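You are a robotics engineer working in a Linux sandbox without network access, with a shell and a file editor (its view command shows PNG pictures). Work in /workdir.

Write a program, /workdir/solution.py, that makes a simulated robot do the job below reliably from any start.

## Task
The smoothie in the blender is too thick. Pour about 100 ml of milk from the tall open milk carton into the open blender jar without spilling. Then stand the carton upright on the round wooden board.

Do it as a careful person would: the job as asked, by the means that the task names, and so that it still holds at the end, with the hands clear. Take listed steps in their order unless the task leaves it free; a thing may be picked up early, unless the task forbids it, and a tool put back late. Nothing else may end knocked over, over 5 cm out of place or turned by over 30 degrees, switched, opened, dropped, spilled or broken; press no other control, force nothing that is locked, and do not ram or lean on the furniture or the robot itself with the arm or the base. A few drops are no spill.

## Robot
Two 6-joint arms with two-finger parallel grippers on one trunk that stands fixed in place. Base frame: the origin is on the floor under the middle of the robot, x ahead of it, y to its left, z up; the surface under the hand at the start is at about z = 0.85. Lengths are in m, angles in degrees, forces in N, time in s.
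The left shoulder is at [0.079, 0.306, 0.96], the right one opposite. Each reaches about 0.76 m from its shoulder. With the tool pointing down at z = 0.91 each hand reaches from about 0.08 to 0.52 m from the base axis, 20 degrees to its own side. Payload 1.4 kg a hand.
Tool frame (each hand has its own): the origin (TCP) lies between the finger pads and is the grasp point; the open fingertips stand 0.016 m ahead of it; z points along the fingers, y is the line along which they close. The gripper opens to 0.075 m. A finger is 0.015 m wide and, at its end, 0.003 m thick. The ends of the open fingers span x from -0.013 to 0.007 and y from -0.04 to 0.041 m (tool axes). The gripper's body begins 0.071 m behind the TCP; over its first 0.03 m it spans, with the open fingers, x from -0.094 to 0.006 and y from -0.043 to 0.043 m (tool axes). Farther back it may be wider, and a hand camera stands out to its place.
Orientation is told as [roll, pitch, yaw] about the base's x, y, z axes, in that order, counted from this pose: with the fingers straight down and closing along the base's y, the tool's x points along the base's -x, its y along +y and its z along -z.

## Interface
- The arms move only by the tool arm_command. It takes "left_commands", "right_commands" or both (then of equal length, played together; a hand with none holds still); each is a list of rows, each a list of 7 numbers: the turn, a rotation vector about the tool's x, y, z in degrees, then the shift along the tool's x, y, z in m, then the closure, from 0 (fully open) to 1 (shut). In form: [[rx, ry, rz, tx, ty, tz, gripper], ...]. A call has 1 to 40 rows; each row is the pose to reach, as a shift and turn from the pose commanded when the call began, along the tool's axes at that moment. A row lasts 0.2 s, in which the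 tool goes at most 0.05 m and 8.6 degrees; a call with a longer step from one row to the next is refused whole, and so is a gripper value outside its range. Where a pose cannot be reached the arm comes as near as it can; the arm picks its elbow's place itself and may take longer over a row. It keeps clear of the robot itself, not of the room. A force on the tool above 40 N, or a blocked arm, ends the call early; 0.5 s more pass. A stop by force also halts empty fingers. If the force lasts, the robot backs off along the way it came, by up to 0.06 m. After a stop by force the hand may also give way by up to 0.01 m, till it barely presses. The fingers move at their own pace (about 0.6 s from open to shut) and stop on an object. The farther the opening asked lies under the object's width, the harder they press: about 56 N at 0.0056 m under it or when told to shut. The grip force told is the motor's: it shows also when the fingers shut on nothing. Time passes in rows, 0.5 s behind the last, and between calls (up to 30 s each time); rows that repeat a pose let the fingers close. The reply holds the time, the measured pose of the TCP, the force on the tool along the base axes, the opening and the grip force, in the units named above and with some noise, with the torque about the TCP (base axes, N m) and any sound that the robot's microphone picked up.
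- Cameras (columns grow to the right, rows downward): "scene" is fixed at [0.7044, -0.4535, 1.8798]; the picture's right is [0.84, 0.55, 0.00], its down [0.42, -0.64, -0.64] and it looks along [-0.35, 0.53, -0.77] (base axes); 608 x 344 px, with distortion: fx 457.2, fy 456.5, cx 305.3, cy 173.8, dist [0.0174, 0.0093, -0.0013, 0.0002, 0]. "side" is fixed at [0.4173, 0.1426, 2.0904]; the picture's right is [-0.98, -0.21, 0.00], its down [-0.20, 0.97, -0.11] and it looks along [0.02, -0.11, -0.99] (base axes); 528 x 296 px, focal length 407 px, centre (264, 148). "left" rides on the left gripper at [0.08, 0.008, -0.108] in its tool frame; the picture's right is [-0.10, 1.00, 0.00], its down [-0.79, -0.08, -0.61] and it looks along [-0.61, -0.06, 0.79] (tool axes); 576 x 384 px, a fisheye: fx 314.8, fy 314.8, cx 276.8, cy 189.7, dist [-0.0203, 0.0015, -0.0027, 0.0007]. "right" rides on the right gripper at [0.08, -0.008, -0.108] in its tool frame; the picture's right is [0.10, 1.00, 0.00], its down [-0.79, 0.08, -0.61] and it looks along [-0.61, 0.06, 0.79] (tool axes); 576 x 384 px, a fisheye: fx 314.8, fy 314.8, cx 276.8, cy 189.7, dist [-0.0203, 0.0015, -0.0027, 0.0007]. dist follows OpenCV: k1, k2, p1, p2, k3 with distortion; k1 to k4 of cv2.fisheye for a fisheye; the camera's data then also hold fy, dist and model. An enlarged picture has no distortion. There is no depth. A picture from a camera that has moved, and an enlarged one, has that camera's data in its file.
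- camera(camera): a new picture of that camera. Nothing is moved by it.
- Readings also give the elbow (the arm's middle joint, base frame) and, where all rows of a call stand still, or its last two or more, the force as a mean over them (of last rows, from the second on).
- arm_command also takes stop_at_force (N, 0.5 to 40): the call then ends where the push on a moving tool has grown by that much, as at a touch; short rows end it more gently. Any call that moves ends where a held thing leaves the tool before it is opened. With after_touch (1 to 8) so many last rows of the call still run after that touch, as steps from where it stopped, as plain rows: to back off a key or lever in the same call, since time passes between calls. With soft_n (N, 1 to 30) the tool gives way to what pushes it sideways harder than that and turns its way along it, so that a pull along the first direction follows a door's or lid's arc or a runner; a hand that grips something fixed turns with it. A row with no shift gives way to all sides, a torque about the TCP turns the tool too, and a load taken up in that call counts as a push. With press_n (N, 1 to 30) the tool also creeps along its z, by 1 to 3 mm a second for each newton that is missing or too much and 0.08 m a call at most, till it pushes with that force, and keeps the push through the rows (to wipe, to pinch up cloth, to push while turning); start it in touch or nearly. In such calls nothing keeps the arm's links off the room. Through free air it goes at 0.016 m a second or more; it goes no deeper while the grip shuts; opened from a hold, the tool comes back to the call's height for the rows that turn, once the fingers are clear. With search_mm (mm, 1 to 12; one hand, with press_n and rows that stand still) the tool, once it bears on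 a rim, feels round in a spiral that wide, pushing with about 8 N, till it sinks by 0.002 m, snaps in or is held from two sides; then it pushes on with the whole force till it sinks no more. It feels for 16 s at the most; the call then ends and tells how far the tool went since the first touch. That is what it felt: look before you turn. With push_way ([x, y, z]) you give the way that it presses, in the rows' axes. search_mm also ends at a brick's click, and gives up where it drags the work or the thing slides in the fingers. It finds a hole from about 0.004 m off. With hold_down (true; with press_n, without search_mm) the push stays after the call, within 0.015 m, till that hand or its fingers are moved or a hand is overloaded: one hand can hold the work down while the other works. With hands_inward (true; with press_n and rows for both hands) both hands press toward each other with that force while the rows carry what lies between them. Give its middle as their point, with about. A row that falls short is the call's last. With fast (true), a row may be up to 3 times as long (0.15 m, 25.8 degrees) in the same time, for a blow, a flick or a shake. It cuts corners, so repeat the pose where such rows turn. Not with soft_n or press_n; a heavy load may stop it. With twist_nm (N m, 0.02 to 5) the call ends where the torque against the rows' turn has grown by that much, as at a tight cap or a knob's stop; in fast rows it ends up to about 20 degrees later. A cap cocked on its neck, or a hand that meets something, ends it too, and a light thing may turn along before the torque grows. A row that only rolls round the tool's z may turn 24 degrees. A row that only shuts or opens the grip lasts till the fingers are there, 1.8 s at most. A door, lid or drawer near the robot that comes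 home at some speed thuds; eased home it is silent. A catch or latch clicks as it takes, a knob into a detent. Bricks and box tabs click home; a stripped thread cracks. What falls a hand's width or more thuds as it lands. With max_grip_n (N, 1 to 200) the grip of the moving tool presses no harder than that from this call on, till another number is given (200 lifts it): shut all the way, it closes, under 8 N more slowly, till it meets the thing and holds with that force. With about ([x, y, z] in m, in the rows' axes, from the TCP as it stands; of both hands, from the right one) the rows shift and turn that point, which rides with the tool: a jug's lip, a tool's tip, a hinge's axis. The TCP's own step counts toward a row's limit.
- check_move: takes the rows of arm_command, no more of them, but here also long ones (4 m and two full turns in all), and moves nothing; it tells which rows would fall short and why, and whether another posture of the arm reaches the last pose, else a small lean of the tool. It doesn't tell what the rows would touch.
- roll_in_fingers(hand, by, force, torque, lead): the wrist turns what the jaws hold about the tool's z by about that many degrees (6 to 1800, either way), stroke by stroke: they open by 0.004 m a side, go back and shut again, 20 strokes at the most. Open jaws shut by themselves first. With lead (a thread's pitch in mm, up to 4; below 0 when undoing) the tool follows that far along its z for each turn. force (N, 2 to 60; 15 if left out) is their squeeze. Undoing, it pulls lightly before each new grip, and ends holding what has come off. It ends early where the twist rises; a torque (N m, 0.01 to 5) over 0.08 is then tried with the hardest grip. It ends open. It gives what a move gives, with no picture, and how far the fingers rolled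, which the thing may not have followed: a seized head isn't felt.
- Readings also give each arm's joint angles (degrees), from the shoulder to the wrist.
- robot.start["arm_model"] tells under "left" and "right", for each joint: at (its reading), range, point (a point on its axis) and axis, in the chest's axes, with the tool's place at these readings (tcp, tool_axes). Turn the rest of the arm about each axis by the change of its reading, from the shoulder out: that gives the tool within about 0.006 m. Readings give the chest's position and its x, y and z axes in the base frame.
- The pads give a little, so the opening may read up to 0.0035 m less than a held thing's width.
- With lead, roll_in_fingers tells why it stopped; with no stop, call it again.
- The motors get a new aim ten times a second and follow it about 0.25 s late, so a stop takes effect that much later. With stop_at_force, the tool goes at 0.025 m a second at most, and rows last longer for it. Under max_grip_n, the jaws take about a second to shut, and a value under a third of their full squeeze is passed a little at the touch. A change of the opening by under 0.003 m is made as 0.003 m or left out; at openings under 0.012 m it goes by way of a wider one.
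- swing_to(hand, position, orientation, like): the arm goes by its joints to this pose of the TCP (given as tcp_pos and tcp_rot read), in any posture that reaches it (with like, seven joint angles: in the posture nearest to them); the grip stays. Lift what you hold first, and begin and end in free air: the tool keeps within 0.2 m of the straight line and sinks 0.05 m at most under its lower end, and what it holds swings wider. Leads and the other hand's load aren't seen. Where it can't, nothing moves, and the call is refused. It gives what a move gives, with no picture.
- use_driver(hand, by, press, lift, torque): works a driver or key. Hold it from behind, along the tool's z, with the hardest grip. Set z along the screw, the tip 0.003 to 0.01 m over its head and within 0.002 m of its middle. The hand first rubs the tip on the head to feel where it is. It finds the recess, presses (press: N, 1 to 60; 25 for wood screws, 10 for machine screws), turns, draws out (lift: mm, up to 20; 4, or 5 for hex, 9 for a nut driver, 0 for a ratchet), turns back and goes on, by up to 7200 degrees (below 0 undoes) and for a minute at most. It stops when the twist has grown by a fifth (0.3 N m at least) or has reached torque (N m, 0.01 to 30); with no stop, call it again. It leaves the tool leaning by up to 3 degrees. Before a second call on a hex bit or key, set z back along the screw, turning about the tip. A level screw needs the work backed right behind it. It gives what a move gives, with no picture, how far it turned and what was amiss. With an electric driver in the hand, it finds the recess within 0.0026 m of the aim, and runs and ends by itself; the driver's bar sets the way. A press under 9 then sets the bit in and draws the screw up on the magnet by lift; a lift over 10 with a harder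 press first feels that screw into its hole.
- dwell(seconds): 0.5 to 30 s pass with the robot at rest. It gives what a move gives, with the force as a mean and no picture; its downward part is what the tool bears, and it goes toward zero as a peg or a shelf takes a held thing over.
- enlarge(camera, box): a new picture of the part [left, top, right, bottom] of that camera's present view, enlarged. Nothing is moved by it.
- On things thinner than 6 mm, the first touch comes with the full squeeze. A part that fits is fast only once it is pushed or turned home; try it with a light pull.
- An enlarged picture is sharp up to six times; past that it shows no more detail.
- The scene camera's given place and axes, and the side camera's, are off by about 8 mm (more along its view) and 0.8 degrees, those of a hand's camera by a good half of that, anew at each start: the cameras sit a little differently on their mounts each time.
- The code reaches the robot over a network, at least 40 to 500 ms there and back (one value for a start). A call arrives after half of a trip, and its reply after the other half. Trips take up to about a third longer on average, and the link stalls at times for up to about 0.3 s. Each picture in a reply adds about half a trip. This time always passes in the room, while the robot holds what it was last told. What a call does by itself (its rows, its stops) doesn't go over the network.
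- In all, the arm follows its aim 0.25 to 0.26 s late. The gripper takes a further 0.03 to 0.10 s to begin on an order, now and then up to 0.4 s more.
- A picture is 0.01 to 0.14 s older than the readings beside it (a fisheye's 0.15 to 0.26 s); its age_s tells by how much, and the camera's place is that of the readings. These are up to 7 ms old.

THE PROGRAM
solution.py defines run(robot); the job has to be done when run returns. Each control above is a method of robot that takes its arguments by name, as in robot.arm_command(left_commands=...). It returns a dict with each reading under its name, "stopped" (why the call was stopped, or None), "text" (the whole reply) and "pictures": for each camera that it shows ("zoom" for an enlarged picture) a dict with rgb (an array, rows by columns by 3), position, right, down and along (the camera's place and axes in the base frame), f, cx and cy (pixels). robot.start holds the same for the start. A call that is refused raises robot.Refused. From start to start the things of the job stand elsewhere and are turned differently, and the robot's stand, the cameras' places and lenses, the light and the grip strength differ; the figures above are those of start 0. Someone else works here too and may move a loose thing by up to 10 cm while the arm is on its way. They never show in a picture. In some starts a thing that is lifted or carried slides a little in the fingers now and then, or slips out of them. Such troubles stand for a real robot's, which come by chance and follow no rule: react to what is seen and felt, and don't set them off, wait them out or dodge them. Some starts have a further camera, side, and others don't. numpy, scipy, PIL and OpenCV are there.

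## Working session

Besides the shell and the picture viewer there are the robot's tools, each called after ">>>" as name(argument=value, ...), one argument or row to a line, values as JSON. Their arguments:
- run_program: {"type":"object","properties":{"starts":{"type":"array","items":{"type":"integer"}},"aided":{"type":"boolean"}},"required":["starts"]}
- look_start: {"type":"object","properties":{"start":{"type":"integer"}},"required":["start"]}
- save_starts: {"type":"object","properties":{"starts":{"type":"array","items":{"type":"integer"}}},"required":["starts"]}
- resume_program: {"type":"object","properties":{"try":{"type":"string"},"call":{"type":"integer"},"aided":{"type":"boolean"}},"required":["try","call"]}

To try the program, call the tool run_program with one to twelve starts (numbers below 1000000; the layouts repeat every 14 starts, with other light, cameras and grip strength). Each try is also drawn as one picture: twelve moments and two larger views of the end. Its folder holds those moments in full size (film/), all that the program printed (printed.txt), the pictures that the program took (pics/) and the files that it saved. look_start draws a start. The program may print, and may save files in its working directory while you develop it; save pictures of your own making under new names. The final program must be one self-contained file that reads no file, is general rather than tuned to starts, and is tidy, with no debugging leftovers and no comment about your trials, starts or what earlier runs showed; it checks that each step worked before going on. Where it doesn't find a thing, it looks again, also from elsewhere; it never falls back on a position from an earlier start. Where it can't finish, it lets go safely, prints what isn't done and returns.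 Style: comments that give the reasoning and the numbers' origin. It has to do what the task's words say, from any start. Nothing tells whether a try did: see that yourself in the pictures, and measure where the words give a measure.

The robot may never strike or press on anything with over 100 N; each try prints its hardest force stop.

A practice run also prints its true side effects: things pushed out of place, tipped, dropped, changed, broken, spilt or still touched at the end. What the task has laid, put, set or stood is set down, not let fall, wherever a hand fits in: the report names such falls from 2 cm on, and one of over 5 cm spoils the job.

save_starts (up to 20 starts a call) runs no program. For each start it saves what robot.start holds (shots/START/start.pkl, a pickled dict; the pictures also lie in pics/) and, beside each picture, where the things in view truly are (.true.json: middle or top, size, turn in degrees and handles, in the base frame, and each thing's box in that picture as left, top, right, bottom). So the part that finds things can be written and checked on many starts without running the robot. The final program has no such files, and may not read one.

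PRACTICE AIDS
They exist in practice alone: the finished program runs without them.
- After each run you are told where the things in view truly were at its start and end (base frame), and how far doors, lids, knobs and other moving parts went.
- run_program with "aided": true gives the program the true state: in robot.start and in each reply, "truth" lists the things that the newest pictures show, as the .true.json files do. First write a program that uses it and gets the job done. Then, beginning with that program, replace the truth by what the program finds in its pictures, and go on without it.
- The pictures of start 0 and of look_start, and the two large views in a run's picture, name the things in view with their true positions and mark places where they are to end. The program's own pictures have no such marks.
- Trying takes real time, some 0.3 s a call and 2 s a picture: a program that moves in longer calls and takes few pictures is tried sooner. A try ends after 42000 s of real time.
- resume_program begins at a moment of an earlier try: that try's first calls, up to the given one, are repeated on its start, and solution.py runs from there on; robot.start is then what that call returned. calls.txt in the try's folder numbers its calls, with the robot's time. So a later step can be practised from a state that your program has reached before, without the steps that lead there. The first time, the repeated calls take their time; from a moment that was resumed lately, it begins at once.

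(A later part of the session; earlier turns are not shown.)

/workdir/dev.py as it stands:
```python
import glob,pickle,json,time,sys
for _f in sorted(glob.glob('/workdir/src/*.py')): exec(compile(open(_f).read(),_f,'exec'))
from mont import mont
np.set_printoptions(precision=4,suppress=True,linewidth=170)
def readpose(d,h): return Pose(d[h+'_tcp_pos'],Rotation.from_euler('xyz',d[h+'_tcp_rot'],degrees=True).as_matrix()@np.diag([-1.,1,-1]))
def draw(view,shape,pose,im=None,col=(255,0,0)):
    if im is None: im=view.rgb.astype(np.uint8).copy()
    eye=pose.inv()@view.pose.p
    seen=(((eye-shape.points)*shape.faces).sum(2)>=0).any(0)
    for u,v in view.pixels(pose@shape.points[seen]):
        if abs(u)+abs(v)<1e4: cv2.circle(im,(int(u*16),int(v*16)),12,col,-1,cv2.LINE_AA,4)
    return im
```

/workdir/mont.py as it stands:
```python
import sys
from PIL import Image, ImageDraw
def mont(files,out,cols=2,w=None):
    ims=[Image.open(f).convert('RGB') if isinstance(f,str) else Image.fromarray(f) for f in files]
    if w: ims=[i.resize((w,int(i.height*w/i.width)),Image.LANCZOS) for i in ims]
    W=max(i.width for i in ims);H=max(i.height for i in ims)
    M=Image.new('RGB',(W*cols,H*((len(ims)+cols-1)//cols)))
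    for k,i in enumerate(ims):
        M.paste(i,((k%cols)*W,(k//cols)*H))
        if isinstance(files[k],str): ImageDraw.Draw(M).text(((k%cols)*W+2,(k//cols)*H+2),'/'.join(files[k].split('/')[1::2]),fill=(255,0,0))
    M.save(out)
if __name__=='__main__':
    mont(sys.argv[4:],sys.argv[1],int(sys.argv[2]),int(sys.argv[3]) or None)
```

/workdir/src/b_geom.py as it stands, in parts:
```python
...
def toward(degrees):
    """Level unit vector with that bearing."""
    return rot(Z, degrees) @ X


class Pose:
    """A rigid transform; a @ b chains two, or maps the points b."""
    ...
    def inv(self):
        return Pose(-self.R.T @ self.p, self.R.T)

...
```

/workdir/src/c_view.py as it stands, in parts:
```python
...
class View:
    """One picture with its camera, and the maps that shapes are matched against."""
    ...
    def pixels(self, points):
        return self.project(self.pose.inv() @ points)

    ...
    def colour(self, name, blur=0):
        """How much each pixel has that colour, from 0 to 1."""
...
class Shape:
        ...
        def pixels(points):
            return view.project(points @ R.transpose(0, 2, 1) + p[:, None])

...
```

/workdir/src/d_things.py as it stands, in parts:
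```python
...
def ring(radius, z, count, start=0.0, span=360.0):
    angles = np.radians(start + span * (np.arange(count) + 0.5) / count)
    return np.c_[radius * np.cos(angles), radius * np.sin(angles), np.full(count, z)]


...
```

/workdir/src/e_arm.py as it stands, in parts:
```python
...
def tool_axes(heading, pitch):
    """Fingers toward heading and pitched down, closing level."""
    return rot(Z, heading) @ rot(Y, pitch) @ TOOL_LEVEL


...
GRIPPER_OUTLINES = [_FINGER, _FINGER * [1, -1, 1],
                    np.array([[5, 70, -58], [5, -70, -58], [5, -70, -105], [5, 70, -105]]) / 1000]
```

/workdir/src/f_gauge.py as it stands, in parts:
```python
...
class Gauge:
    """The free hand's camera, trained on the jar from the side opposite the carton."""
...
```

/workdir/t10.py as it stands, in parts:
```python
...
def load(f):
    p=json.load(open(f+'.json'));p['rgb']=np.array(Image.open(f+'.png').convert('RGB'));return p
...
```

```bash
cd /workdir; cat > lg.sh <<'E'
#!/bin/bash
# lg.sh run [v]: the printout without blank lines (and without readings unless v)
if [ -n "$2" ]; then grep -v '^\s*$' runs/$1/printed.txt | tr -s ' '; else grep -v '^\s*$' runs/$1/printed.txt | grep -v '^      t ' | tr -s ' '; fi
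E
chmod +x lg.sh; ./lg.sh 008_start0 | grep -v sight_carton | cut -c1-130 | paste -sd'|' | sed 's/|= volume/ V/g' | tr '|' '\n'; for s in 4 8 9; do echo == $s; ./lg.sh 008_start$s | tail -16| cut -c1-130; done
```

```text
CAND carton [608 344] [ 0.371 -0.17 ] e0.46 c0.98 
 [ 0.331 -0.159] e0.19 c0.28 
 [ 0.362 -0.221] e0.16 c0.24
FIT 0 calibrate e0.69 c0.00 [-1.4 0.1 3.9] [ 0.1 -0.3 -0.1]
FIT 1 calibrate e0.71 c0.00 [-1.4 -7.9 7.3] [-0.1 0.1 0.1]
> pick_up
CAND carton [608 344] [ 0.376 -0.172] e0.56 c0.97 
 [ 0.331 -0.159] e0.27 c0.29 
 [ 0.358 -0.215] e0.22 c0.21
> check_hold
= held [-3.765 -1.342 1.664] [ 0.584 -1.975 0.328]
= weigh 0.8792 t 38.5
> check_hold
= held [-3.031 -1.112 1.635] [0.969 1.269 0.425]
= wrist [-3.252 4.073]
> pour
CAND jar [608 344] [0.645 0.074] e0.62 c0.76 
 [0.642 0.346] e0.27 c0.16 
 [0.809 0.495] e0.39 c0.03
= weigh 0.8875 t 45.1
FIT 12 sight_jar e0.59 c0.95 [-11.7 -8.6 -4.4] [-1. 1.8 0. ]
FIT 13 sight_jar e0.47 c0.89 [-1.7 1.3 1.3] [-0.2 -0.2 -0. ] V 355.3912 t 51.2
> check_hold
= held [-2.57 -1.178 2.029] [1.065 1.749 0.516]
FIT 15 sight_jar e0.56 c0.56 [ -8.2 -3.1 -23.8] [-3.2 -0.6 0. ]
> tip 0
> tip 42
> line_up
FIT 16 spout_miss e0.46 c0.79 [ -4.8 -11.1 -3.6] [-0.4 -3. -0.9]
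= spout_miss [-0.013 -0.007 0.001] t 59.4
> tip 42
FIT 17 spout_miss e0.47 c0.89 [-5.4 18.5 -0.3] [ 0.3 -0.7 -3.2]
= spout_miss [ 0.002 -0.002 -0.008] t 61.1
> tip 40.0
> line_up
FIT 18 spout_miss e0.45 c0.85 [-6.7 19.8 0.6] [-1.2 0.2 -3.2]
= spout_miss [ 0.004 -0.001 -0.009] t 62.6
> tip 40.0
FIT 19 spout_miss e0.45 c0.81 [-8.2 19.3 4. ] [-1.1 0.7 -2.3]
= spout_miss [ 0.003 0. -0.005] t 64.1
> let_flow 913.1
> tip 40.0 V 355.3912 t 65.4
> tip 52.2 V 353.5704 t 67.2
> tip 59.9 V 353.5704 t 68.8
> tip 65.2 V 353.5704 t 70.3
> tip 68.9 V 349.9396 t 71.7
> tip 71.7 V 349.9396 t 72.9
> tip 73.8 V 357.2155 t 74.2
> tip 75.5 V 344.5205 t 75.4
> tip 76.9 V 353.5704 t 76.7
> tip 78.0 V 359.0435 t 78.0
> tip 78.8 V 359.0435 t 79.2
> tip 79.6 V 386.8951 t 80.5
> tip 79.9 V 385.0132 t 81.7
> tip 80.2 V 383.1348 t 83.0
> tip 81.0 V 413.6207 t 84.2
> tip 81.2 V 396.359 t 85.4
> tip 81.8 V 427.248 t 86.7
> tip 82.4 V 421.3861 t 88.2
> tip 82.8 V 451.0194 t 89.5
> tip 72.8 V 455.0317 t 93.8
> leave_jar
> tip 0
> place_on_board
CAND board [608 344] [0.384 0.198] e0.68 c0.97 
 [0.384 0.199] e0.67 c0.97 
 [0.377 0.205] e0.68 c0.97
> check_hold
= held [-2.292 -1.245 1.692] [1.044 2.663 0.62 ]
CAND board [608 344] [0.387 0.195] e0.51 c0.82 
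 [0.383 0.201] e0.51 c0.82 
 [0.384 0.199] e0.50 c0.81
> set_down
= weigh -0.038 t 132.2
> let_go
> check_end
CAND carton [608 344] [0.379 0.22 ] e0.56 c0.72 
 [0.374 0.23 ] e0.57 c0.69 
 [0.421 0.211] e0.32 c0.22
CAND board [608 344] [0.386 0.194] e0.54 c0.80 
 [0.381 0.199] e0.53 c0.80 
 [0.322 0.168] e0.26 c0.13
Poured about 100 ml.
== 4
> check_hold
FIT 9 sight_carton e0.61 c0.00 [ 2.3 -0. 0. ] [ 0.7 -1.4 0. ]
= held [-9.774 -2.02 0.133] [ 0.162 2.928 -0.632]
= wrist [0.842 0.814]
> pour
CAND jar [608 344] [0.64 0.03] e0.51 c0.47 | [0.751 0.419] e0.20 c0.18 | [0.722 0.134] e0.26 c0.10
= weigh 0.8522 t 39.0
FIT 10 sight_jar e0.60 c0.94 [-11. -14.9 1.1] [ 0.5 -2.1 -0. ]
FIT 11 sight_jar e0.50 c0.86 [0.6 1.9 0.3] [-0.2 0.7 0. ]
= volume 351.7532 t 44.8
> check_hold
FIT 12 sight_carton e0.67 c0.00 [-1.8 -1.1 0. ] [ 0.7 -1.3 0. ]
= held [-8.497 -1.33 0.823] [-0.442 4.055 -0.785]
FIT 13 sight_jar e0.51 c0.30 [ -5. -14.3 5.8] [-0.3 -3. 0. ]
Trouble: the right camera doesn't see the jar where it was
Poured about 0 ml.
== 8
> check_hold
FIT 10 sight_carton e0.59 c0.00 [-8.8 0.4 0. ] [-0.3 0.6 0. ]
= held [ 3.651 -0.649 -2.133] [0.395 0.345 0.082]
= wrist [5.698 2.711]
> pour
CAND jar [608 344] [ 0.693 -0.087] e0.48 c0.64 | [ 0.643 -0.016] e0.21 c0.14 | [0.821 0.26 ] e0.29 c0.06
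= weigh 0.5638 t 40.9
FIT 11 sight_jar e0.59 c0.87 [-5.3 11.2 5.9] [-1.7 -0.7 0. ]
FIT 12 sight_jar e0.51 c0.81 [1.2 2.7 1. ] [ 0.6 -0.3 -0. ]
= volume 357.2155 t 47.1
> check_hold
FIT 13 sight_carton e0.61 c0.00 [ 0.1 -0.2 0. ] [-0.1 -0.1 0. ]
= held [ 3.597 -0.61 -2.22 ] [0.438 0.395 0.109]
FIT 14 sight_jar e0.58 c0.30 [-28. 6. 21.3] [-0.9 -4.8 -0. ]
Trouble: the right camera doesn't see the jar where it was
Poured about 0 ml.
== 9
> check_hold
FIT 10 sight_carton e0.44 c0.00 [-3.7 -0.4 0. ] [ 0.2 -0. -0. ]
= held [ 1.561 -0.036 -2.326] [-0.693 0.588 -0.283]
= wrist [ 0.953 -0.104]
> pour
CAND jar [608 344] [ 0.68 -0.083] e0.62 c0.64 | [0.547 0.537] e0.23 c0.19 | [0.639 0.208] e0.39 c-0.08
= weigh 0.6907 t 45.5
FIT 11 sight_jar e0.55 c0.92 [ 2.3 1.9 -2.2] [-1.3 -0.2 0. ]
FIT 12 sight_jar e0.50 c0.84 [1.3 4. 1. ] [-0.5 0.3 -0. ]
= volume 359.0435 t 52.0
> check_hold
FIT 13 sight_carton e0.59 c0.00 [-1.3 0.2 0. ] [-0. -0.9 0. ]
= held [ 2.947 0.135 -2.456] [-0.779 1.379 -0.282]
FIT 14 sight_jar e0.58 c0.00 [33.2 18.1 9.5] [-0.5 1.3 0. ]
Trouble: the right camera doesn't see the jar where it was
Poured about 0 ml.
```

```bash
cd /workdir && export OMP_NUM_THREADS=1; python3 mont.py pics/m1.png 2 576 runs/008_start0/d015* runs/008_start4/d013* runs/008_start8/d014* runs/008_start9/d014*; cat > pm.py <<'E'
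import pickle,sys,cv2,numpy as np
r=pickle.load(open('runs/%s/rec.pkl'%sys.argv[1],'rb'))
ims=[]
for i in map(int,sys.argv[2:]):
    im=np.ascontiguousarray(cv2.imdecode(r[i]['png'],1)[::-1,::-1,::-1][:460,150:430]);cv2.putText(im,str(r[i]['t']),(2,14),0,.5,(0,0,255));ims.append(im)
cv2.imwrite('pics/m2.png',np.hstack(ims));print(len(r))
E
python3 pm.py 008_start0 3 9 13 17 21 -1; for s in 8 9; do ./lg.sh 008_start$s v | grep -B14 -A14 -m1 check_hold | cut -c1-150 | grep -v CAND; done
```

```text
25
FIT 2 sight_carton e0.74 c1.00 [-26.9 26.5 7.3] [ 3.1 -3.6 0.6]
 t 20.9 right [ 0.329 -0.168 0.992] q [ 53.5 -18.8 137.5 22.9 156. 52.9] F [-0.2 1. 1.6] w 0.075 TRUE [0.424, -0.218, 0.966] 0
FIT 3 sight_carton e0.62 c1.00 [-1.5 -5.6 -3.9] [-0.5 1.5 0.1]
 t 22.6 right [ 0.35 -0.179 0.963] q [ 50.7 -14. 152.9 -19.7 159.6 30.5] F [-1.1 0.5 2.2] w 0.075 TRUE [0.424, -0.218, 0.966] 0
FIT 4 sight_carton e0.59 c0.00 [ 0.1 -5.3 0. ] [-0. 0. 0.]
 t 23.8 right [ 0.348 -0.188 0.958] q [ 50. -14.6 154.4 -20.2 159.5 29.8] F [-0.4 3.6 -0.9] w 0.075 TRUE [0.424, -0.218, 0.966] 0
FIT 5 sight_carton e0.57 c0.00 [ 1.7 -0.3 0. ] [ 0.2 -0.6 -0. ]
 t 26.1 right [ 0.38 -0.203 0.961] q [ 41.5 -11.2 155.1 -33.9 151.5 20.3] F [-2.8 -0.8 0.3] w 0.075 TRUE [0.424, -0.218, 0.966] 0
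FIT 6 sight_carton e0.71 c0.00 [ 0.9 -1.3 0. ] [-0.6 0.6 -0. ]
 t 27.4 right [ 0.384 -0.202 0.963] q [ 41. -10.9 153.8 -32.6 151.1 20.3] F [-0.8 -0.1 -0.9] w 0.075 TRUE [0.424, -0.218, 0.966] 0
FIT 7 sight_carton e0.73 c0.00 [-0.3 0.1 0. ] [-0.3 -0.2 0. ]
 t 29.4 right [ 0.41 -0.213 0.964] q [ 34.9 -7.2 151.2 -36.2 145.4 17. ] F [-3.2 -1.8 -0.5] w 0.075 TRUE [0.424, -0.218, 0.966] 0
FIT 8 sight_carton e0.74 c0.00 [ 1.8 -0.1 0. ] [ 0.2 -0.9 0. ]
 t 32.1 right [ 0.411 -0.214 0.965] q [ 34.8 -7.2 151. -36.1 145.4 16.9] F [-4. -1.1 0.7] w 0.0659 TRUE [0.424, -0.218, 0.967] 0
> check_hold
FIT 9 sight_carton e0.72 c0.00 [2.6 0.4 0. ] [-0.1 0.2 -0. ]
= held [-4.889 -0.597 -1.425] [ 0.076 0.901 -0.004]
 t 35.6 right [ 0.416 -0.213 1.007] q [ 34.6 -12.5 146.4 -29.6 145.9 16.3] F [-0.5 0.3 0.8] w 0.0662 TRUE [0.422, -0.214, 0.967] 0
= weigh 0.4362 t 35.6
 t 37.1 right [ 0.409 -0.214 1.01 ] q [ 34.6 -15.4 143.2 -17.7 144.5 16.6] F [ 0.9 0.7 -7.2] w 0.0653 TRUE [0.412, -0.217, 0.968] 3
> check_hold
FIT 10 sight_carton e0.59 c0.00 [-8.8 0.4 0. ] [-0.3 0.6 0. ]
= held [ 3.651 -0.649 -2.133] [0.395 0.345 0.082]
= wrist [5.698 2.711]
> pour
 t 40.9 right [ 0.553 -0.278 1.043] q [ 3.4 2.6 118.6 -16.1 92.6 1.1] F [-3.6 -0.9 -8.3] w 0.0653 TRUE [0.551, -0.275, 0.996] 7
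= weigh 0.5638 t 40.9
 t 45.7 left [0.53 0.107 1.133] q [ 14.2 18.5 65.7 40.4 59.7 -19.1] F [-3.2 1.1 -1.9] w 0.075 TRUE [0.551, -0.275, 0.996] 7
FIT 2 sight_carton e0.51 c1.00 [ 1.9 -10.5 3.6] [-0.6 -5. 1. ]
 t 22.1 right [ 0.404 -0.244 0.989] q [-13.7 -9.4 134.7 5.3 26.8 -38.5] F [ 0.2 -1.9 1.9] w 0.0749 TRUE [0.455, -0.159, 0.966] 0
FIT 3 sight_carton e0.58 c1.00 [-1.8 5.2 -4.6] [0.2 1.6 0.1]
 t 24.5 right [ 0.413 -0.217 0.956] q [-10.3 -0.6 148. -37. 25. -19.2] F [-0.4 -0.9 2.7] w 0.0749 TRUE [0.455, -0.159, 0.966] 0
FIT 4 sight_carton e0.60 c0.00 [-1.2 1.5 0. ] [ 0.3 1.5 -0. ]
 t 27.0 right [ 0.43 -0.187 0.954] q [ -3.3 2.4 144.8 -38.1 31.8 -16.2] F [-2.6 0.3 0.2] w 0.0749 TRUE [0.455, -0.159, 0.966] 0
FIT 5 sight_carton e0.67 c0.00 [ 1.7 -0.2 0. ] [-0.5 1.6 0. ]
 t 28.6 right [ 0.432 -0.186 0.955] q [ -2.9 1.6 142.4 -31.3 32.7 -19. ] F [-0.1 -0.6 -3.7] w 0.0749 TRUE [0.455, -0.159, 0.966] 0
FIT 6 sight_carton e0.61 c0.00 [1.3 0.2 0. ] [-0.1 -0.5 0. ]
 t 30.9 right [ 0.448 -0.16 0.963] q [ 2.3 3.8 139.9 -35.1 37.9 -15.9] F [-3.6 -1.9 0.5] w 0.0749 TRUE [0.455, -0.159, 0.966] 0
FIT 7 sight_carton e0.60 c0.00 [0.2 0. 0. ] [0.4 0. 0. ]
 t 32.5 right [ 0.451 -0.16 0.96 ] q [ 2.3 5.1 139.7 -36.7 38.1 -14.7] F [-2.3 -0.8 0.9] w 0.0749 TRUE [0.455, -0.159, 0.966] 0
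FIT 8 sight_carton e0.61 c0.00 [0.4 0.3 0. ] [-0.3 0.2 -0. ]
 t 35.4 right [ 0.452 -0.159 0.96 ] q [ 2.4 5.1 139.3 -36.1 37.9 -15.1] F [-3.3 -1.1 -0.2] w 0.0657 TRUE [0.455, -0.159, 0.967] 0
> check_hold
FIT 9 sight_carton e0.61 c0.00 [ 2.2 -0.2 0. ] [ 0.3 -0.9 -0. ]
= held [-1.946 -0.33 -1.787] [-0.292 0.542 -0.3 ]
 t 39.3 right [ 0.456 -0.155 1.011] q [ 2.5 -0.3 134.8 -30.8 36.5 -14.3] F [-2.4 -0.6 -2.1] w 0.0663 TRUE [0.456, -0.158, 0.967] 0
= weigh 0.3918 t 39.3
 t 41.2 right [ 0.455 -0.16 1.014] q [ 2.4 -2. 131.8 -21.4 38.2 -14.7] F [ 1.1 1.1 -7.4] w 0.065 TRUE [0.455, -0.161, 0.967] 1
> check_hold
FIT 10 sight_carton e0.44 c0.00 [-3.7 -0.4 0. ] [ 0.2 -0. -0. ]
= held [ 1.561 -0.036 -2.326] [-0.693 0.588 -0.283]
= wrist [ 0.953 -0.104]
> pour
 t 45.5 right [ 0.536 -0.277 1.03 ] q [ 3.7 0.4 121.3 -13.7 92.4 -0.1] F [-3.8 -0.9 -8.3] w 0.065 TRUE [0.528, -0.279, 0.982] 7
= weigh 0.6907 t 45.5
 t 50.3 left [0.517 0.114 1.135] q [ 13.7 14.8 70.3 39.3 59.2 -19.1] F [-2.7 0.9 -1. ] w 0.0749 TRUE [0.529, -0.279, 0.982] 7
```

View /workdir/pics/m1.png

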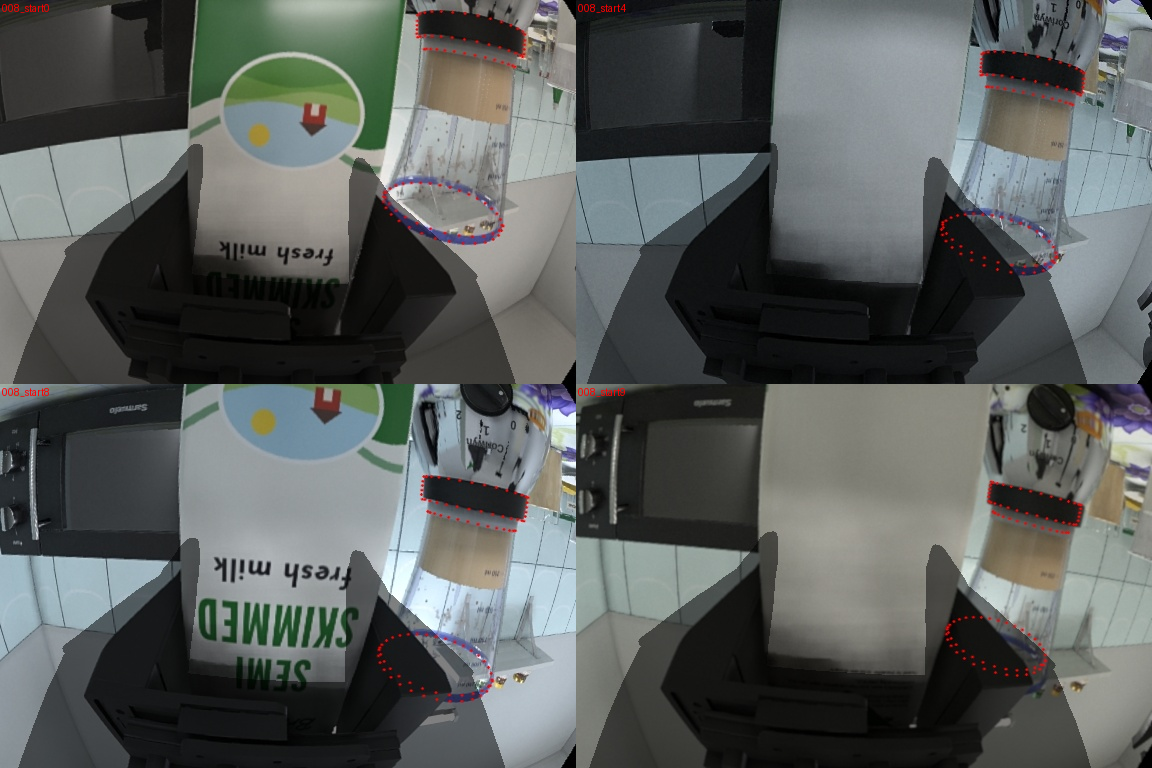

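View /workdir/pics/m2.png

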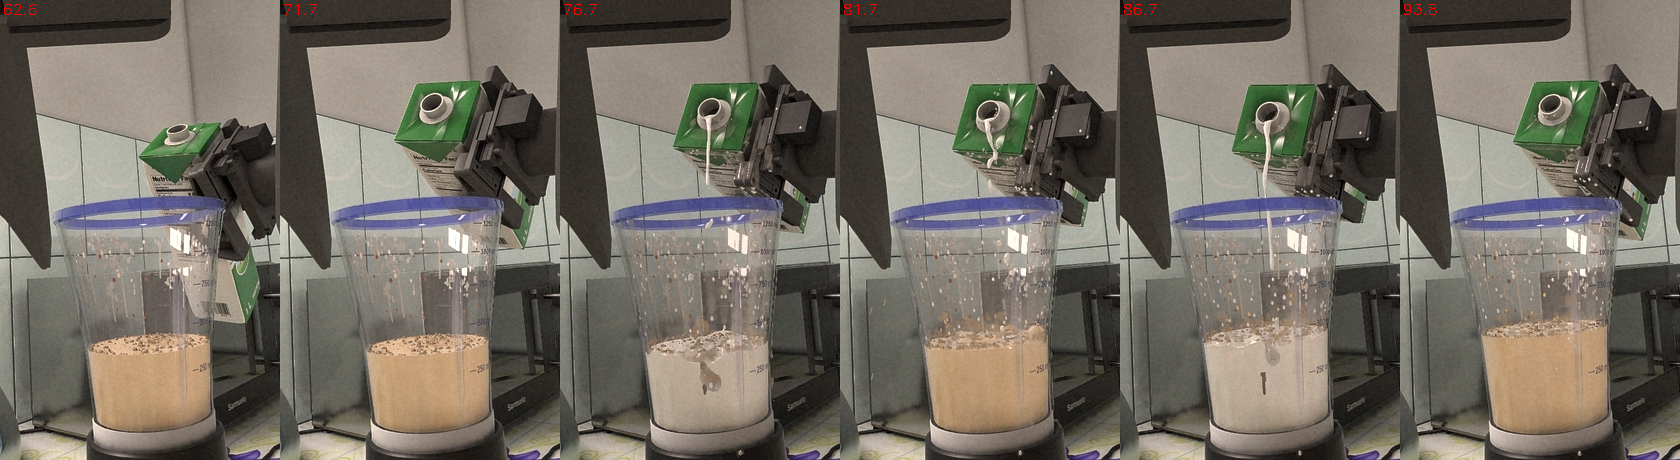

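```bash
cd /workdir && grep -n ' 3[0-9]\.[0-9] s' runs/008_start8/calls.txt; for s in 0 4; do ./lg.sh 008_start$s v | grep -A7 -m1 check_hold | grep '^ t'| cut -c1-150; done; cat > solution.py <<'E'
import numpy as np
from scipy.spatial.transform import Rotation
def run(robot):
    R=Rotation.from_euler('xyz',robot.start['right_tcp_rot'],degrees=True).as_matrix()@np.diag([-1.,1,-1])
    def show(r):
        c=[t for t in r['truth'] if t['name']=='milk carton'][0]
        print(r['time_s'],r['right_tcp_pos'][2],c['centre'][2],c['tilt'],r['right_contact_force'][2],r['right_grip_width'],r['right_gripper_force'],r['stopped'])
    for k in range(14):
        show(robot.arm_command(right_commands=[[0,0,0,*(R.T@[0,0,.012]).tolist(),1]]))
    show(robot.arm_command(right_commands=[[0,0,0,0,0,0,1]]*5,max_grip_n=200))
    show(robot.dwell(seconds=2))
E
```

```text
25:25 32.1 s arm_command
26:26 32.2 s enlarge
27:27 35.6 s arm_command
28:28 37.1 s arm_command
29:29 37.1 s enlarge
30:30 37.4 s camera
 t 38.5 right [ 0.372 -0.184 0.967] q [ 39. -21.2 155. -22.7 131.7 7.2] F [ 0.2 -1. -12.2] w 0.0655 TRUE [0.366, -0.181, 0.979] 3
 t 40.6 right [ 0.377 -0.181 1.006] q [ 39.1 -25. 148.9 -15. 132.1 6.9] F [ 1.2 0. -12.8] w 0.0655 TRUE [0.371, -0.178, 1.019] 2
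 t 33.1 right [ 0.361 -0.204 0.978] q [ 29.3 -35.1 160.7 -19.9 113.8 5.3] F [ 1.4 -1. -11.3] w 0.0625 TRUE [0.363, -0.204, 0.976] 0
 t 35.1 right [ 0.365 -0.202 1.02 ] q [ 29.3 -38.7 154.3 -12.4 114.1 5.5] F [ -0.4 -0.8 -11.9] w 0.0625 TRUE [0.366, -0.202, 1.017] 2
```

>>> resume_program(
  try="008_start8",
  call=25,
  aided=true,
)

```text
start 8: the program ran to its end; ended at 48 s after 16 calls; force stops 0; side effects: milk carton broken; milk carton is still touched; picture: runs/009_start8/film.png
truly, at the start (base frame, m): milk carton middle [0.424, -0.218, 0.966], turned -112.0 degrees; blender jar middle [0.687, -0.08, 1.068], turned -90.0 degrees; round wooden board middle [0.432, 0.184, 0.865], turned 178.0 degrees; blender speed dial middle [0.617, -0.129, 0.89], turned to 0.0 degrees (shut 0.0, open 100.0); blender base middle [0.688, -0.081, 0.919], turned -90.0 degrees; tall glass middle [0.64, 0.33, 0.918], turned -90.0 degrees; top drawer middle [0.558, 0.5, 0.728], slid to 0.0 (shut 0.0, open 0.475); plastic milk jug middle [0.661, 0.205, 0.925], turned 120.0 degrees; blender cord middle [0.698, -0.632, 0.863]; microwave door middle [0.851, -0.481, 0.984], turned to 0.0 degrees (shut 0.0, open 100.0); lid middle [0.87, -0.12, 0.855], turned -90.0 degrees; spoon middle [0.67, 0.43, 0.859], turned 4.0 degrees; second drawer middle [0.558, 0.5, 0.596], slid to 0.0 (shut 0.0, open 0.475); right cupboard door middle [0.359, -0.399, 0.481], turned to 0.0 degrees (shut 0.0, open 108.0)
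truly, at the end (base frame, m): milk carton middle [0.411, -0.215, 1.069], turned -110.0 degrees; blender jar middle [0.687, -0.08, 1.068], turned -90.0 degrees; round wooden board middle [0.432, 0.184, 0.865], turned 178.0 degrees; blender speed dial middle [0.617, -0.129, 0.89], turned to 0.0 degrees (shut 0.0, open 100.0); blender base middle [0.688, -0.081, 0.919], turned -90.0 degrees
truly, parts that move: blender speed dial turns from 0 (shut) to 100 (open) degrees: 0 at the start, 0 to 0 on the way, 0 at the end; top drawer slides from 0 (shut) to 475 (open) mm: 0 at the start, 0 to 0 on the way, 0 at the end; microwave door turns from 0 (shut) to 100 (open) degrees: 0 at the start, 0 to 0 on the way, 0 at the end; second drawer slides from 0 (shut) to 475 (open) mm: 0 at the start, 0 to 0 on the way, 0 at the end; right cupboard door turns from 0 (shut) to 108 (open) degrees: 0 at the start, 0 to 0 on the way, 0 at the end; microwave power dial turns from 0 (shut) to 180 (open) degrees: 180 at the start, 180 to 180 on the way, 180 at the end
33.0 0.9664 0.967 1 -1.3 0.0659 26.1 None
33.8 0.9681 0.968 3 -8.9 0.0659 25.5 None
34.8 0.9872 0.968 3 -1.1 0.0662 27.9 None
36.1 0.9886 0.968 4 -2.0 0.0656 26.4 None
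36.9 0.99 0.969 6 -5.2 0.0656 25.9 None
37.7 0.9969 0.976 7 -9.9 0.0656 26.2 None
38.5 1.0083 0.987 7 -12.1 0.0656 25.9 None
39.3 1.021 1.0 7 -9.6 0.0656 26.4 None
40.1 1.0321 1.011 7 -9.3 0.0656 25.8 None
40.9 1.0435 1.022 7 -9.5 0.0656 26.8 None
41.7 1.0559 1.034 7 -10.6 0.0656 26.3 None
42.5 1.0675 1.046 7 -10.5 0.0656 26.0 None
43.3 1.0791 1.057 7 -9.4 0.0656 26.2 None
44.1 1.0908 1.069 7 -10.0 0.0656 26.4 None
45.7 1.0911 1.069 7 -9.1 0.0538 44.9 None
48.3 1.0914 1.069 7 -8.2 0.0536 44.7 None
```

```bash
cd /workdir && grep ' 33.1 s' runs/008_start4/calls.txt; grep ' 38.5 s' runs/008_start0/calls.txt; cat > solution.py <<'E'
def run(robot):
    o=[]
    for f in (26,22,19,16,13,10,8,20,28,31,34,37,40,44):
        r=robot.arm_command(right_commands=[[0,0,0,0,0,0,1]]*6,max_grip_n=f)
        c=[t for t in r['truth'] if t['name']=='milk carton'][0]
        o.append('%d:%.1f w%.1f dz%.0f'%(f,r['right_gripper_force'],r['right_grip_width']*1e3,(c['centre'][2]-r['right_tcp_pos'][2])*1e3))
    print(' | '.join(o))
E
```

```text
25 33.1 s arm_command
29 38.5 s arm_command
```

>>> resume_program(
  try="008_start0",
  call=29,
  aided=true,
)

```text
start 0: the program ran to its end; ended at 65 s after 14 calls; force stops 0; side effects: milk carton broken; milk carton is still touched; picture: runs/010_start0/film.png
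truly, at the start (base frame, m): milk carton middle [0.37, -0.18, 0.966], turned 84.0 degrees; blender jar middle [0.637, 0.07, 1.068], turned -90.0 degrees; round wooden board middle [0.376, 0.189, 0.865], turned -84.0 degrees; tall glass middle [0.59, 0.48, 0.918], turned -90.0 degrees; plastic milk jug middle [0.611, 0.355, 0.925], turned 120.0 degrees; blender cord middle [0.648, -0.482, 0.863]; spoon middle [0.62, 0.58, 0.859], turned 4.0 degrees; tall glass middle [0.71, 0.45, 0.918], turned -90.0 degrees; blender speed dial middle [0.567, 0.021, 0.89], turned to 0.0 degrees (shut 0.0, open 100.0); tall glass middle [0.78, 0.355, 0.918], turned -90.0 degrees; microwave door middle [0.801, -0.331, 0.984], turned to 0.0 degrees (shut 0.0, open 100.0); kitchen scale tare button middle [0.577, 0.781, 0.869], slid to -0.0 (shut 0.0, open 0.002); blender base middle [0.638, 0.069, 0.919], turned -90.0 degrees
truly, at the end (base frame, m): milk carton middle [0.366, -0.181, 0.968], turned 86.0 degrees; blender jar middle [0.637, 0.07, 1.068], turned -90.0 degrees; round wooden board middle [0.376, 0.189, 0.865], turned -84.0 degrees; blender speed dial middle [0.567, 0.021, 0.89], turned to 0.0 degrees (shut 0.0, open 100.0); blender base middle [0.638, 0.069, 0.919], turned -90.0 degrees; blender cord middle [0.648, -0.482, 0.863]
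truly, parts that move: blender speed dial turns from 0 (shut) to 100 (open) degrees: 0 at the start, 0 to 0 on the way, 0 at the end; microwave door turns from 0 (shut) to 100 (open) degrees: 0 at the start, 0 to 0 on the way, 0 at the end; kitchen scale tare button slides from 0 (shut) to 2 (open) mm: -0 at the start, -0 to -0 on the way, -0 at the end; microwave power dial turns from 0 (shut) to 180 (open) degrees: 180 at the start, 180 to 180 on the way, 180 at the end; microwave timer dial turns from 0 (shut) to 300 (open) degrees: 0 at the start, 0 to 0 on the way, 0 at the end
26:26.4 w65.5 dz13 | 22:26.0 w65.5 dz13 | 19:19.4 w65.8 dz12 | 16:19.7 w65.8 dz12 | 13:13.1 w66.5 dz12 | 10:13.5 w66.5 dz13 | 8:7.8 w66.8 dz-1 | 20:17.3 w66.1 dz-2 | 28:25.4 w65.5 dz-2 | 31:27.7 w64.4 dz-2 | 34:30.0 w62.6 dz-2 | 37:30.2 w62.6 dz-2 | 40:30.5 w62.6 dz-2 | 44:37.2 w57.7 dz-3
```

>>> resume_program(
  try="008_start4",
  call=25,
  aided=true,
)

```text
start 4: the program ran to its end; ended at 58 s after 14 calls; force stops 0; side effects: milk carton broken; milk carton is still touched; picture: runs/011_start4/film.png
truly, at the start (base frame, m): milk carton middle [0.369, -0.202, 0.966], turned 4.0 degrees; blender jar middle [0.637, 0.02, 1.068], turned -90.0 degrees; round wooden board middle [0.41, 0.2, 0.865], turned -90.0 degrees; tall glass middle [0.59, 0.43, 0.918], turned -90.0 degrees; plastic milk jug middle [0.611, 0.305, 0.925], turned 120.0 degrees; top drawer middle [0.508, 0.6, 0.728], slid to 0.0 (shut 0.0, open 0.475); spoon middle [0.62, 0.53, 0.859], turned 4.0 degrees; blender speed dial middle [0.567, -0.029, 0.89], turned to 0.0 degrees (shut 0.0, open 100.0); tall glass middle [0.71, 0.4, 0.918], turned -90.0 degrees; blender cord middle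 [0.648, -0.532, 0.863]; second drawer middle [0.508, 0.6, 0.596], slid to 0.0 (shut 0.0, open 0.475); kitchen scale tare button middle [0.577, 0.731, 0.869], slid to -0.0 (shut 0.0, open 0.002); blender base middle [0.638, 0.019, 0.919], turned -90.0 degrees; tall glass middle [0.78, 0.305, 0.918], turned -90.0 degrees; right cupboard door middle [0.309, -0.299, 0.481], turned to 0.0 degrees (shut 0.0, open 108.0); microwave door middle [0.801, -0.381, 0.984], turned to 0.0 degrees (shut 0.0, open 100.0)
truly, at the end (base frame, m): milk carton middle [0.363, -0.203, 0.967], turned 6.0 degrees; blender jar middle [0.637, 0.02, 1.068], turned -90.0 degrees; round wooden board middle [0.41, 0.2, 0.865], turned -90.0 degrees; blender speed dial middle [0.567, -0.029, 0.89], turned to 0.0 degrees (shut 0.0, open 100.0); blender base middle [0.638, 0.019, 0.919], turned -90.0 degrees; tall glass middle [0.59, 0.43, 0.918], turned -90.0 degrees; blender cord middle [0.648, -0.532, 0.863]
truly, parts that move: top drawer slides from 0 (shut) to 475 (open) mm: 0 at the start, 0 to 0 on the way, 0 at the end; blender speed dial turns from 0 (shut) to 100 (open) degrees: 0 at the start, 0 to 0 on the way, 0 at the end; second drawer slides from 0 (shut) to 475 (open) mm: 0 at the start, 0 to 0 on the way, 0 at the end; kitchen scale tare button slides from 0 (shut) to 2 (open) mm: -0 at the start, -0 to -0 on the way, -0 at the end; right cupboard door turns from 0 (shut) to 108 (open) degrees: 0 at the start, 0 to 0 on the way, 0 at the end; microwave door turns from 0 (shut) to 100 (open) degrees: 0 at the start, 0 to 0 on the way, 0 at the end
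26:25.7 w62.5 dz-3 | 22:25.7 w62.5 dz-3 | 19:19.0 w62.8 dz-3 | 16:19.2 w62.8 dz-3 | 13:13.2 w63.2 dz-3 | 10:12.9 w63.2 dz-3 | 8:8.2 w63.7 dz-16 | 20:17.0 w62.8 dz-16 | 28:24.9 w62.3 dz-17 | 31:27.4 w61.4 dz-17 | 34:29.2 w59.8 dz-17 | 37:29.0 w59.8 dz-17 | 40:29.4 w59.8 dz-17 | 44:38.3 w53.5 dz-17
```

```bash
cd /workdir && ./lg.sh 008_start0 v | grep -E '^ t .*right|^> (set|let_go|leave|let_flow)' | awk '$1==">" || $2>55' | sed 's/ right//; s/F \[[^]]* \([^ ]*\) *\]/Fz \1/' | awk 'NR<5||NR%4==0||NR>27' | cut -c1-140
```

```text
 t 55.9 [ 0.664 -0.118 1.143] q [17.5 32.9 56.9 13.9 92.6 -1.1] Fz -13.9 w 0.0655 TRUE [0.657, -0.113, 1.154] 2
 t 59.4 [ 0.658 -0.088 1.161] q [ 29.6 36.1 59.9 -2.3 120.9 -40.9] Fz -5.1 w 0.0655 TRUE [0.649, -0.081, 1.169] 40
 t 61.1 [ 0.671 -0.08 1.152] q [ 29.6 40.5 54.4 -0.9 121. -40.9] Fz -11.2 w 0.0655 TRUE [0.662, -0.074, 1.158] 40
 t 62.6 [ 0.671 -0.082 1.148] q [ 29.3 40.6 53.8 1. 120.4 -39.2] Fz -15.3 w 0.0655 TRUE [0.661, -0.072, 1.155] 39
 t 67.2 [ 0.661 -0.057 1.181] q [ 33.1 43.6 46.5 0.6 125.6 -52.4] Fz -4.4 w 0.0655 TRUE [0.652, -0.05, 1.186] 50
 t 72.9 [ 0.659 -0.049 1.206] q [ 34.5 44.5 48.7 -10.5 126.2 -75.2] Fz -4.8 w 0.0655 TRUE [0.649, -0.042, 1.209] 69
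 t 78.0 [ 0.66 -0.048 1.213] q [ 34.5 44.5 50.3 -14.5 125.3 -82. ] Fz  w 0.0655 TRUE [0.649, -0.041, 1.215] 75
 t 83.0 [ 0.66 -0.048 1.216] q [ 34.4 44.3 51.3 -16.6 124.7 -84.9] Fz  w 0.0655 TRUE [0.648, -0.04, 1.217] 77
 t 88.2 [ 0.66 -0.049 1.218] q [ 34.3 44.3 51.9 -17.7 124.4 -87.2] Fz -7.1 w 0.0655 TRUE [0.648, -0.04, 1.219] 79
> leave_jar
 t 99.7 [ 0.683 -0.111 1.14 ] q [17.8 40. 45.7 18.3 93.1 -2.4] Fz -7.3 w 0.0655 TRUE [0.677, -0.106, 1.15] 1
 t 102.2 [ 0.566 -0.147 1.06 ] q [ 18.1 9.1 108.6 -13.8 93.4 -2.3] Fz -6.8 w 0.0655 TRUE [0.559, -0.145, 1.071] 1
 t 112.2 [0.281 0.037 1.068] q [ 56.6 -19.3 131.3 -6.8 88.8 -3.1] Fz -5.5 w 0.0655 TRUE [0.271, 0.04, 1.078] 1
 t 116.0 [0.382 0.196 1.05 ] q [57.1 23.2 90.6 -7.9 89.3 -3.1] Fz -10.1 w 0.0655 TRUE [0.37, 0.201, 1.057] 2
> set_down
 t 117.8 [0.383 0.197 1.047] q [57. 23.6 90.7 -8.2 89.3 -3.1] Fz -7.2 w 0.0655 TRUE [0.372, 0.201, 1.054] 2
 t 119.1 [0.384 0.198 1.042] q [57. 24.1 91.5 -9.7 89.3 -3.1] Fz -5.5 w 0.0655 TRUE [0.372, 0.202, 1.048] 2
 t 120.4 [0.384 0.198 1.032] q [ 57. 24.5 92.8 -11.3 89.3 -3.1] Fz -4.3 w 0.0655 TRUE [0.372, 0.202, 1.039] 2
 t 121.7 [0.384 0.197 1.025] q [ 57. 24.9 94. -13. 89.3 -3.1] Fz -4.3 w 0.0655 TRUE [0.372, 0.201, 1.032] 2
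 t 123.0 [0.383 0.198 1.018] q [ 57. 25.3 95.1 -14.5 89.3 -3.1] Fz -4.8 w 0.0655 TRUE [0.372, 0.201, 1.025] 2
 t 124.3 [0.384 0.197 1.009] q [ 57. 25.9 96.4 -16.3 89.3 -3.1] Fz -4.6 w 0.0655 TRUE [0.372, 0.201, 1.016] 2
 t 125.6 [0.384 0.198 1.001] q [ 57. 26.6 97.4 -18. 89.3 -3.1] Fz -5.3 w 0.0655 TRUE [0.372, 0.201, 1.007] 2
 t 126.9 [0.384 0.198 0.993] q [ 57. 27.2 98.3 -19.6 89.3 -3.1] Fz -5.1 w 0.0655 TRUE [0.373, 0.201, 1.0] 2
 t 128.2 [0.384 0.2 0.99 ] q [ 57. 27.8 99. -21.6 89.4 -3.1] Fz -4.4 w 0.0655 TRUE [0.373, 0.202, 0.997] 1
 t 129.4 [0.386 0.202 0.989] q [ 57. 28.3 99.5 -23.8 89.3 -3.1] Fz -3.4 w 0.0655 TRUE [0.375, 0.204, 0.997] 0
 t 132.2 [0.385 0.201 0.987] q [ 57. 28.5 96. -16.7 89.1 -3.2] Fz -1.8 w 0.0655 TRUE [0.374, 0.204, 0.996] 0
> let_go
 t 134.4 [0.385 0.201 0.988] q [ 57. 28.5 95.8 -16.5 89.1 -3.2] Fz -0.8 w 0.0749 TRUE [0.374, 0.204, 0.996] 0
 t 137.3 [0.355 0.153 0.989] q [ 56.9 17. 111.3 -19.6 88.9 -3.3] Fz -0.5 w 0.0749 TRUE [0.374, 0.204, 0.996] 0
 t 139.8 [0.307 0.075 1.064] q [56.4 7. 88.3 37.3 88.9 -1.3] Fz -2.9 w 0.0749 TRUE [0.374, 0.204, 0.996] 0
 t 144.2 [ 0.239 -0.267 1.149] q [ 10.4 -27. 86.5 85.5 90.2 0.1] Fz -0.9 w 0.0749 TRUE [0.374, 0.204, 0.996] 0
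```

```bash
cd /workdir && export OMP_NUM_THREADS=1; cat >> dev.py <<'E'
def mk(x):
    rgb=x['rgb'] if 'rgb' in x else cv2.imdecode(x['png'],1)
    return View(dict(rgb=rgb,position=x['p'],right=x['R'][:,0],down=x['R'][:,1],along=x['R'][:,2],f=x['f'][0],fy=x['f'][1],cx=x['c'][0],cy=x['c'][1]))
def gauge_of(x):
    g=Gauge.__new__(Gauge);g.view=mk(x);g.jar=Pose(x['jp'],x['jR']);return g
E
cat > t14.py <<'E'
from dev import *
r=pickle.load(open('runs/008_start0/rec.pkl','rb'))
a=None
for x in r[:12]+r[-2:]:
    g=gauge_of(x);u=g.view.pixels(g.jar@(0.06*toward(40))).astype(int)
    p=g.view.colour('blue')[u[1]-24:u[1]+24,u[0]-32:u[0]+32]
    ys,xs=np.mgrid[:48,:64];print(x['t'],round((p*xs).sum()/p.sum(),1),round((p*ys).sum()/p.sum(),1),end=' | ')
print()
st=pickle.load(open('shots/0/start.pkl','rb'));v=View(st['pictures']['right']);m=readpose(st,'right').inv()@v.pose
for ahead,left,up in((.14,.19,.076),(.14,.19,.10),(.17,.24,.07),(.19,.26,.07),(.19,.26,.08),(.2,.28,.07)):
    v.pose=Pose(R=tool_axes(0,12))@m;J=Pose((ahead,left,up))
    o=[]
    for rr,z in((.07,0),(.055,-.193)):
        p=v.pixels(J@ring(rr,z,36));o+=[p.min(0).round(),p.max(0).round()]
    print(ahead,left,up,*o)
v.pose=m;print(v.pixels(GRIPPER_OUTLINES[0]).round().tolist());print(v.pixels(np.array([[5,60,-45],[5,60,-55],[5,49,-29],[-5,58,-60]])/1e3).round().tolist())
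E
python3 t14.py
```

```text
51.2 20.0 23.0 | 59.4 19.9 22.8 | 61.1 20.0 22.8 | 62.6 20.1 22.7 | 64.1 20.1 23.7 | 65.4 20.2 23.7 | 67.2 20.2 23.8 | 68.8 20.4 23.7 | 70.3 20.6 23.7 | 71.7 20.6 22.6 | 72.9 20.6 22.6 | 74.2 20.7 22.5 | 89.5 20.8 23.0 | 93.8 21.0 22.9 | 
0.14 0.19 0.076 [384. 181.] [499. 245.] [432.  12.] [537.  47.]
0.14 0.19 0.1 [378. 198.] [491. 266.] [429.  37.] [534.  69.]
0.17 0.24 0.07 [414. 171.] [515. 224.] [457.  22.] [546.  53.]
0.19 0.26 0.07 [421. 167.] [516. 216.] [462.  28.] [544.  56.]
0.19 0.26 0.08 [419. 174.] [513. 223.] [461.  36.] [543.  64.]
0.2 0.28 0.07 [430. 166.] [520. 212.] [470.  33.] [548.  60.]
[[479.0, 283.0], [392.0, 203.0], [365.0, 164.0], [360.0, 162.0], [354.0, 183.0], [353.0, 227.0], [347.0, 392.0]]
[[445.0, 263.0], [454.0, 284.0], [408.0, 231.0], [441.0, 313.0]]
```

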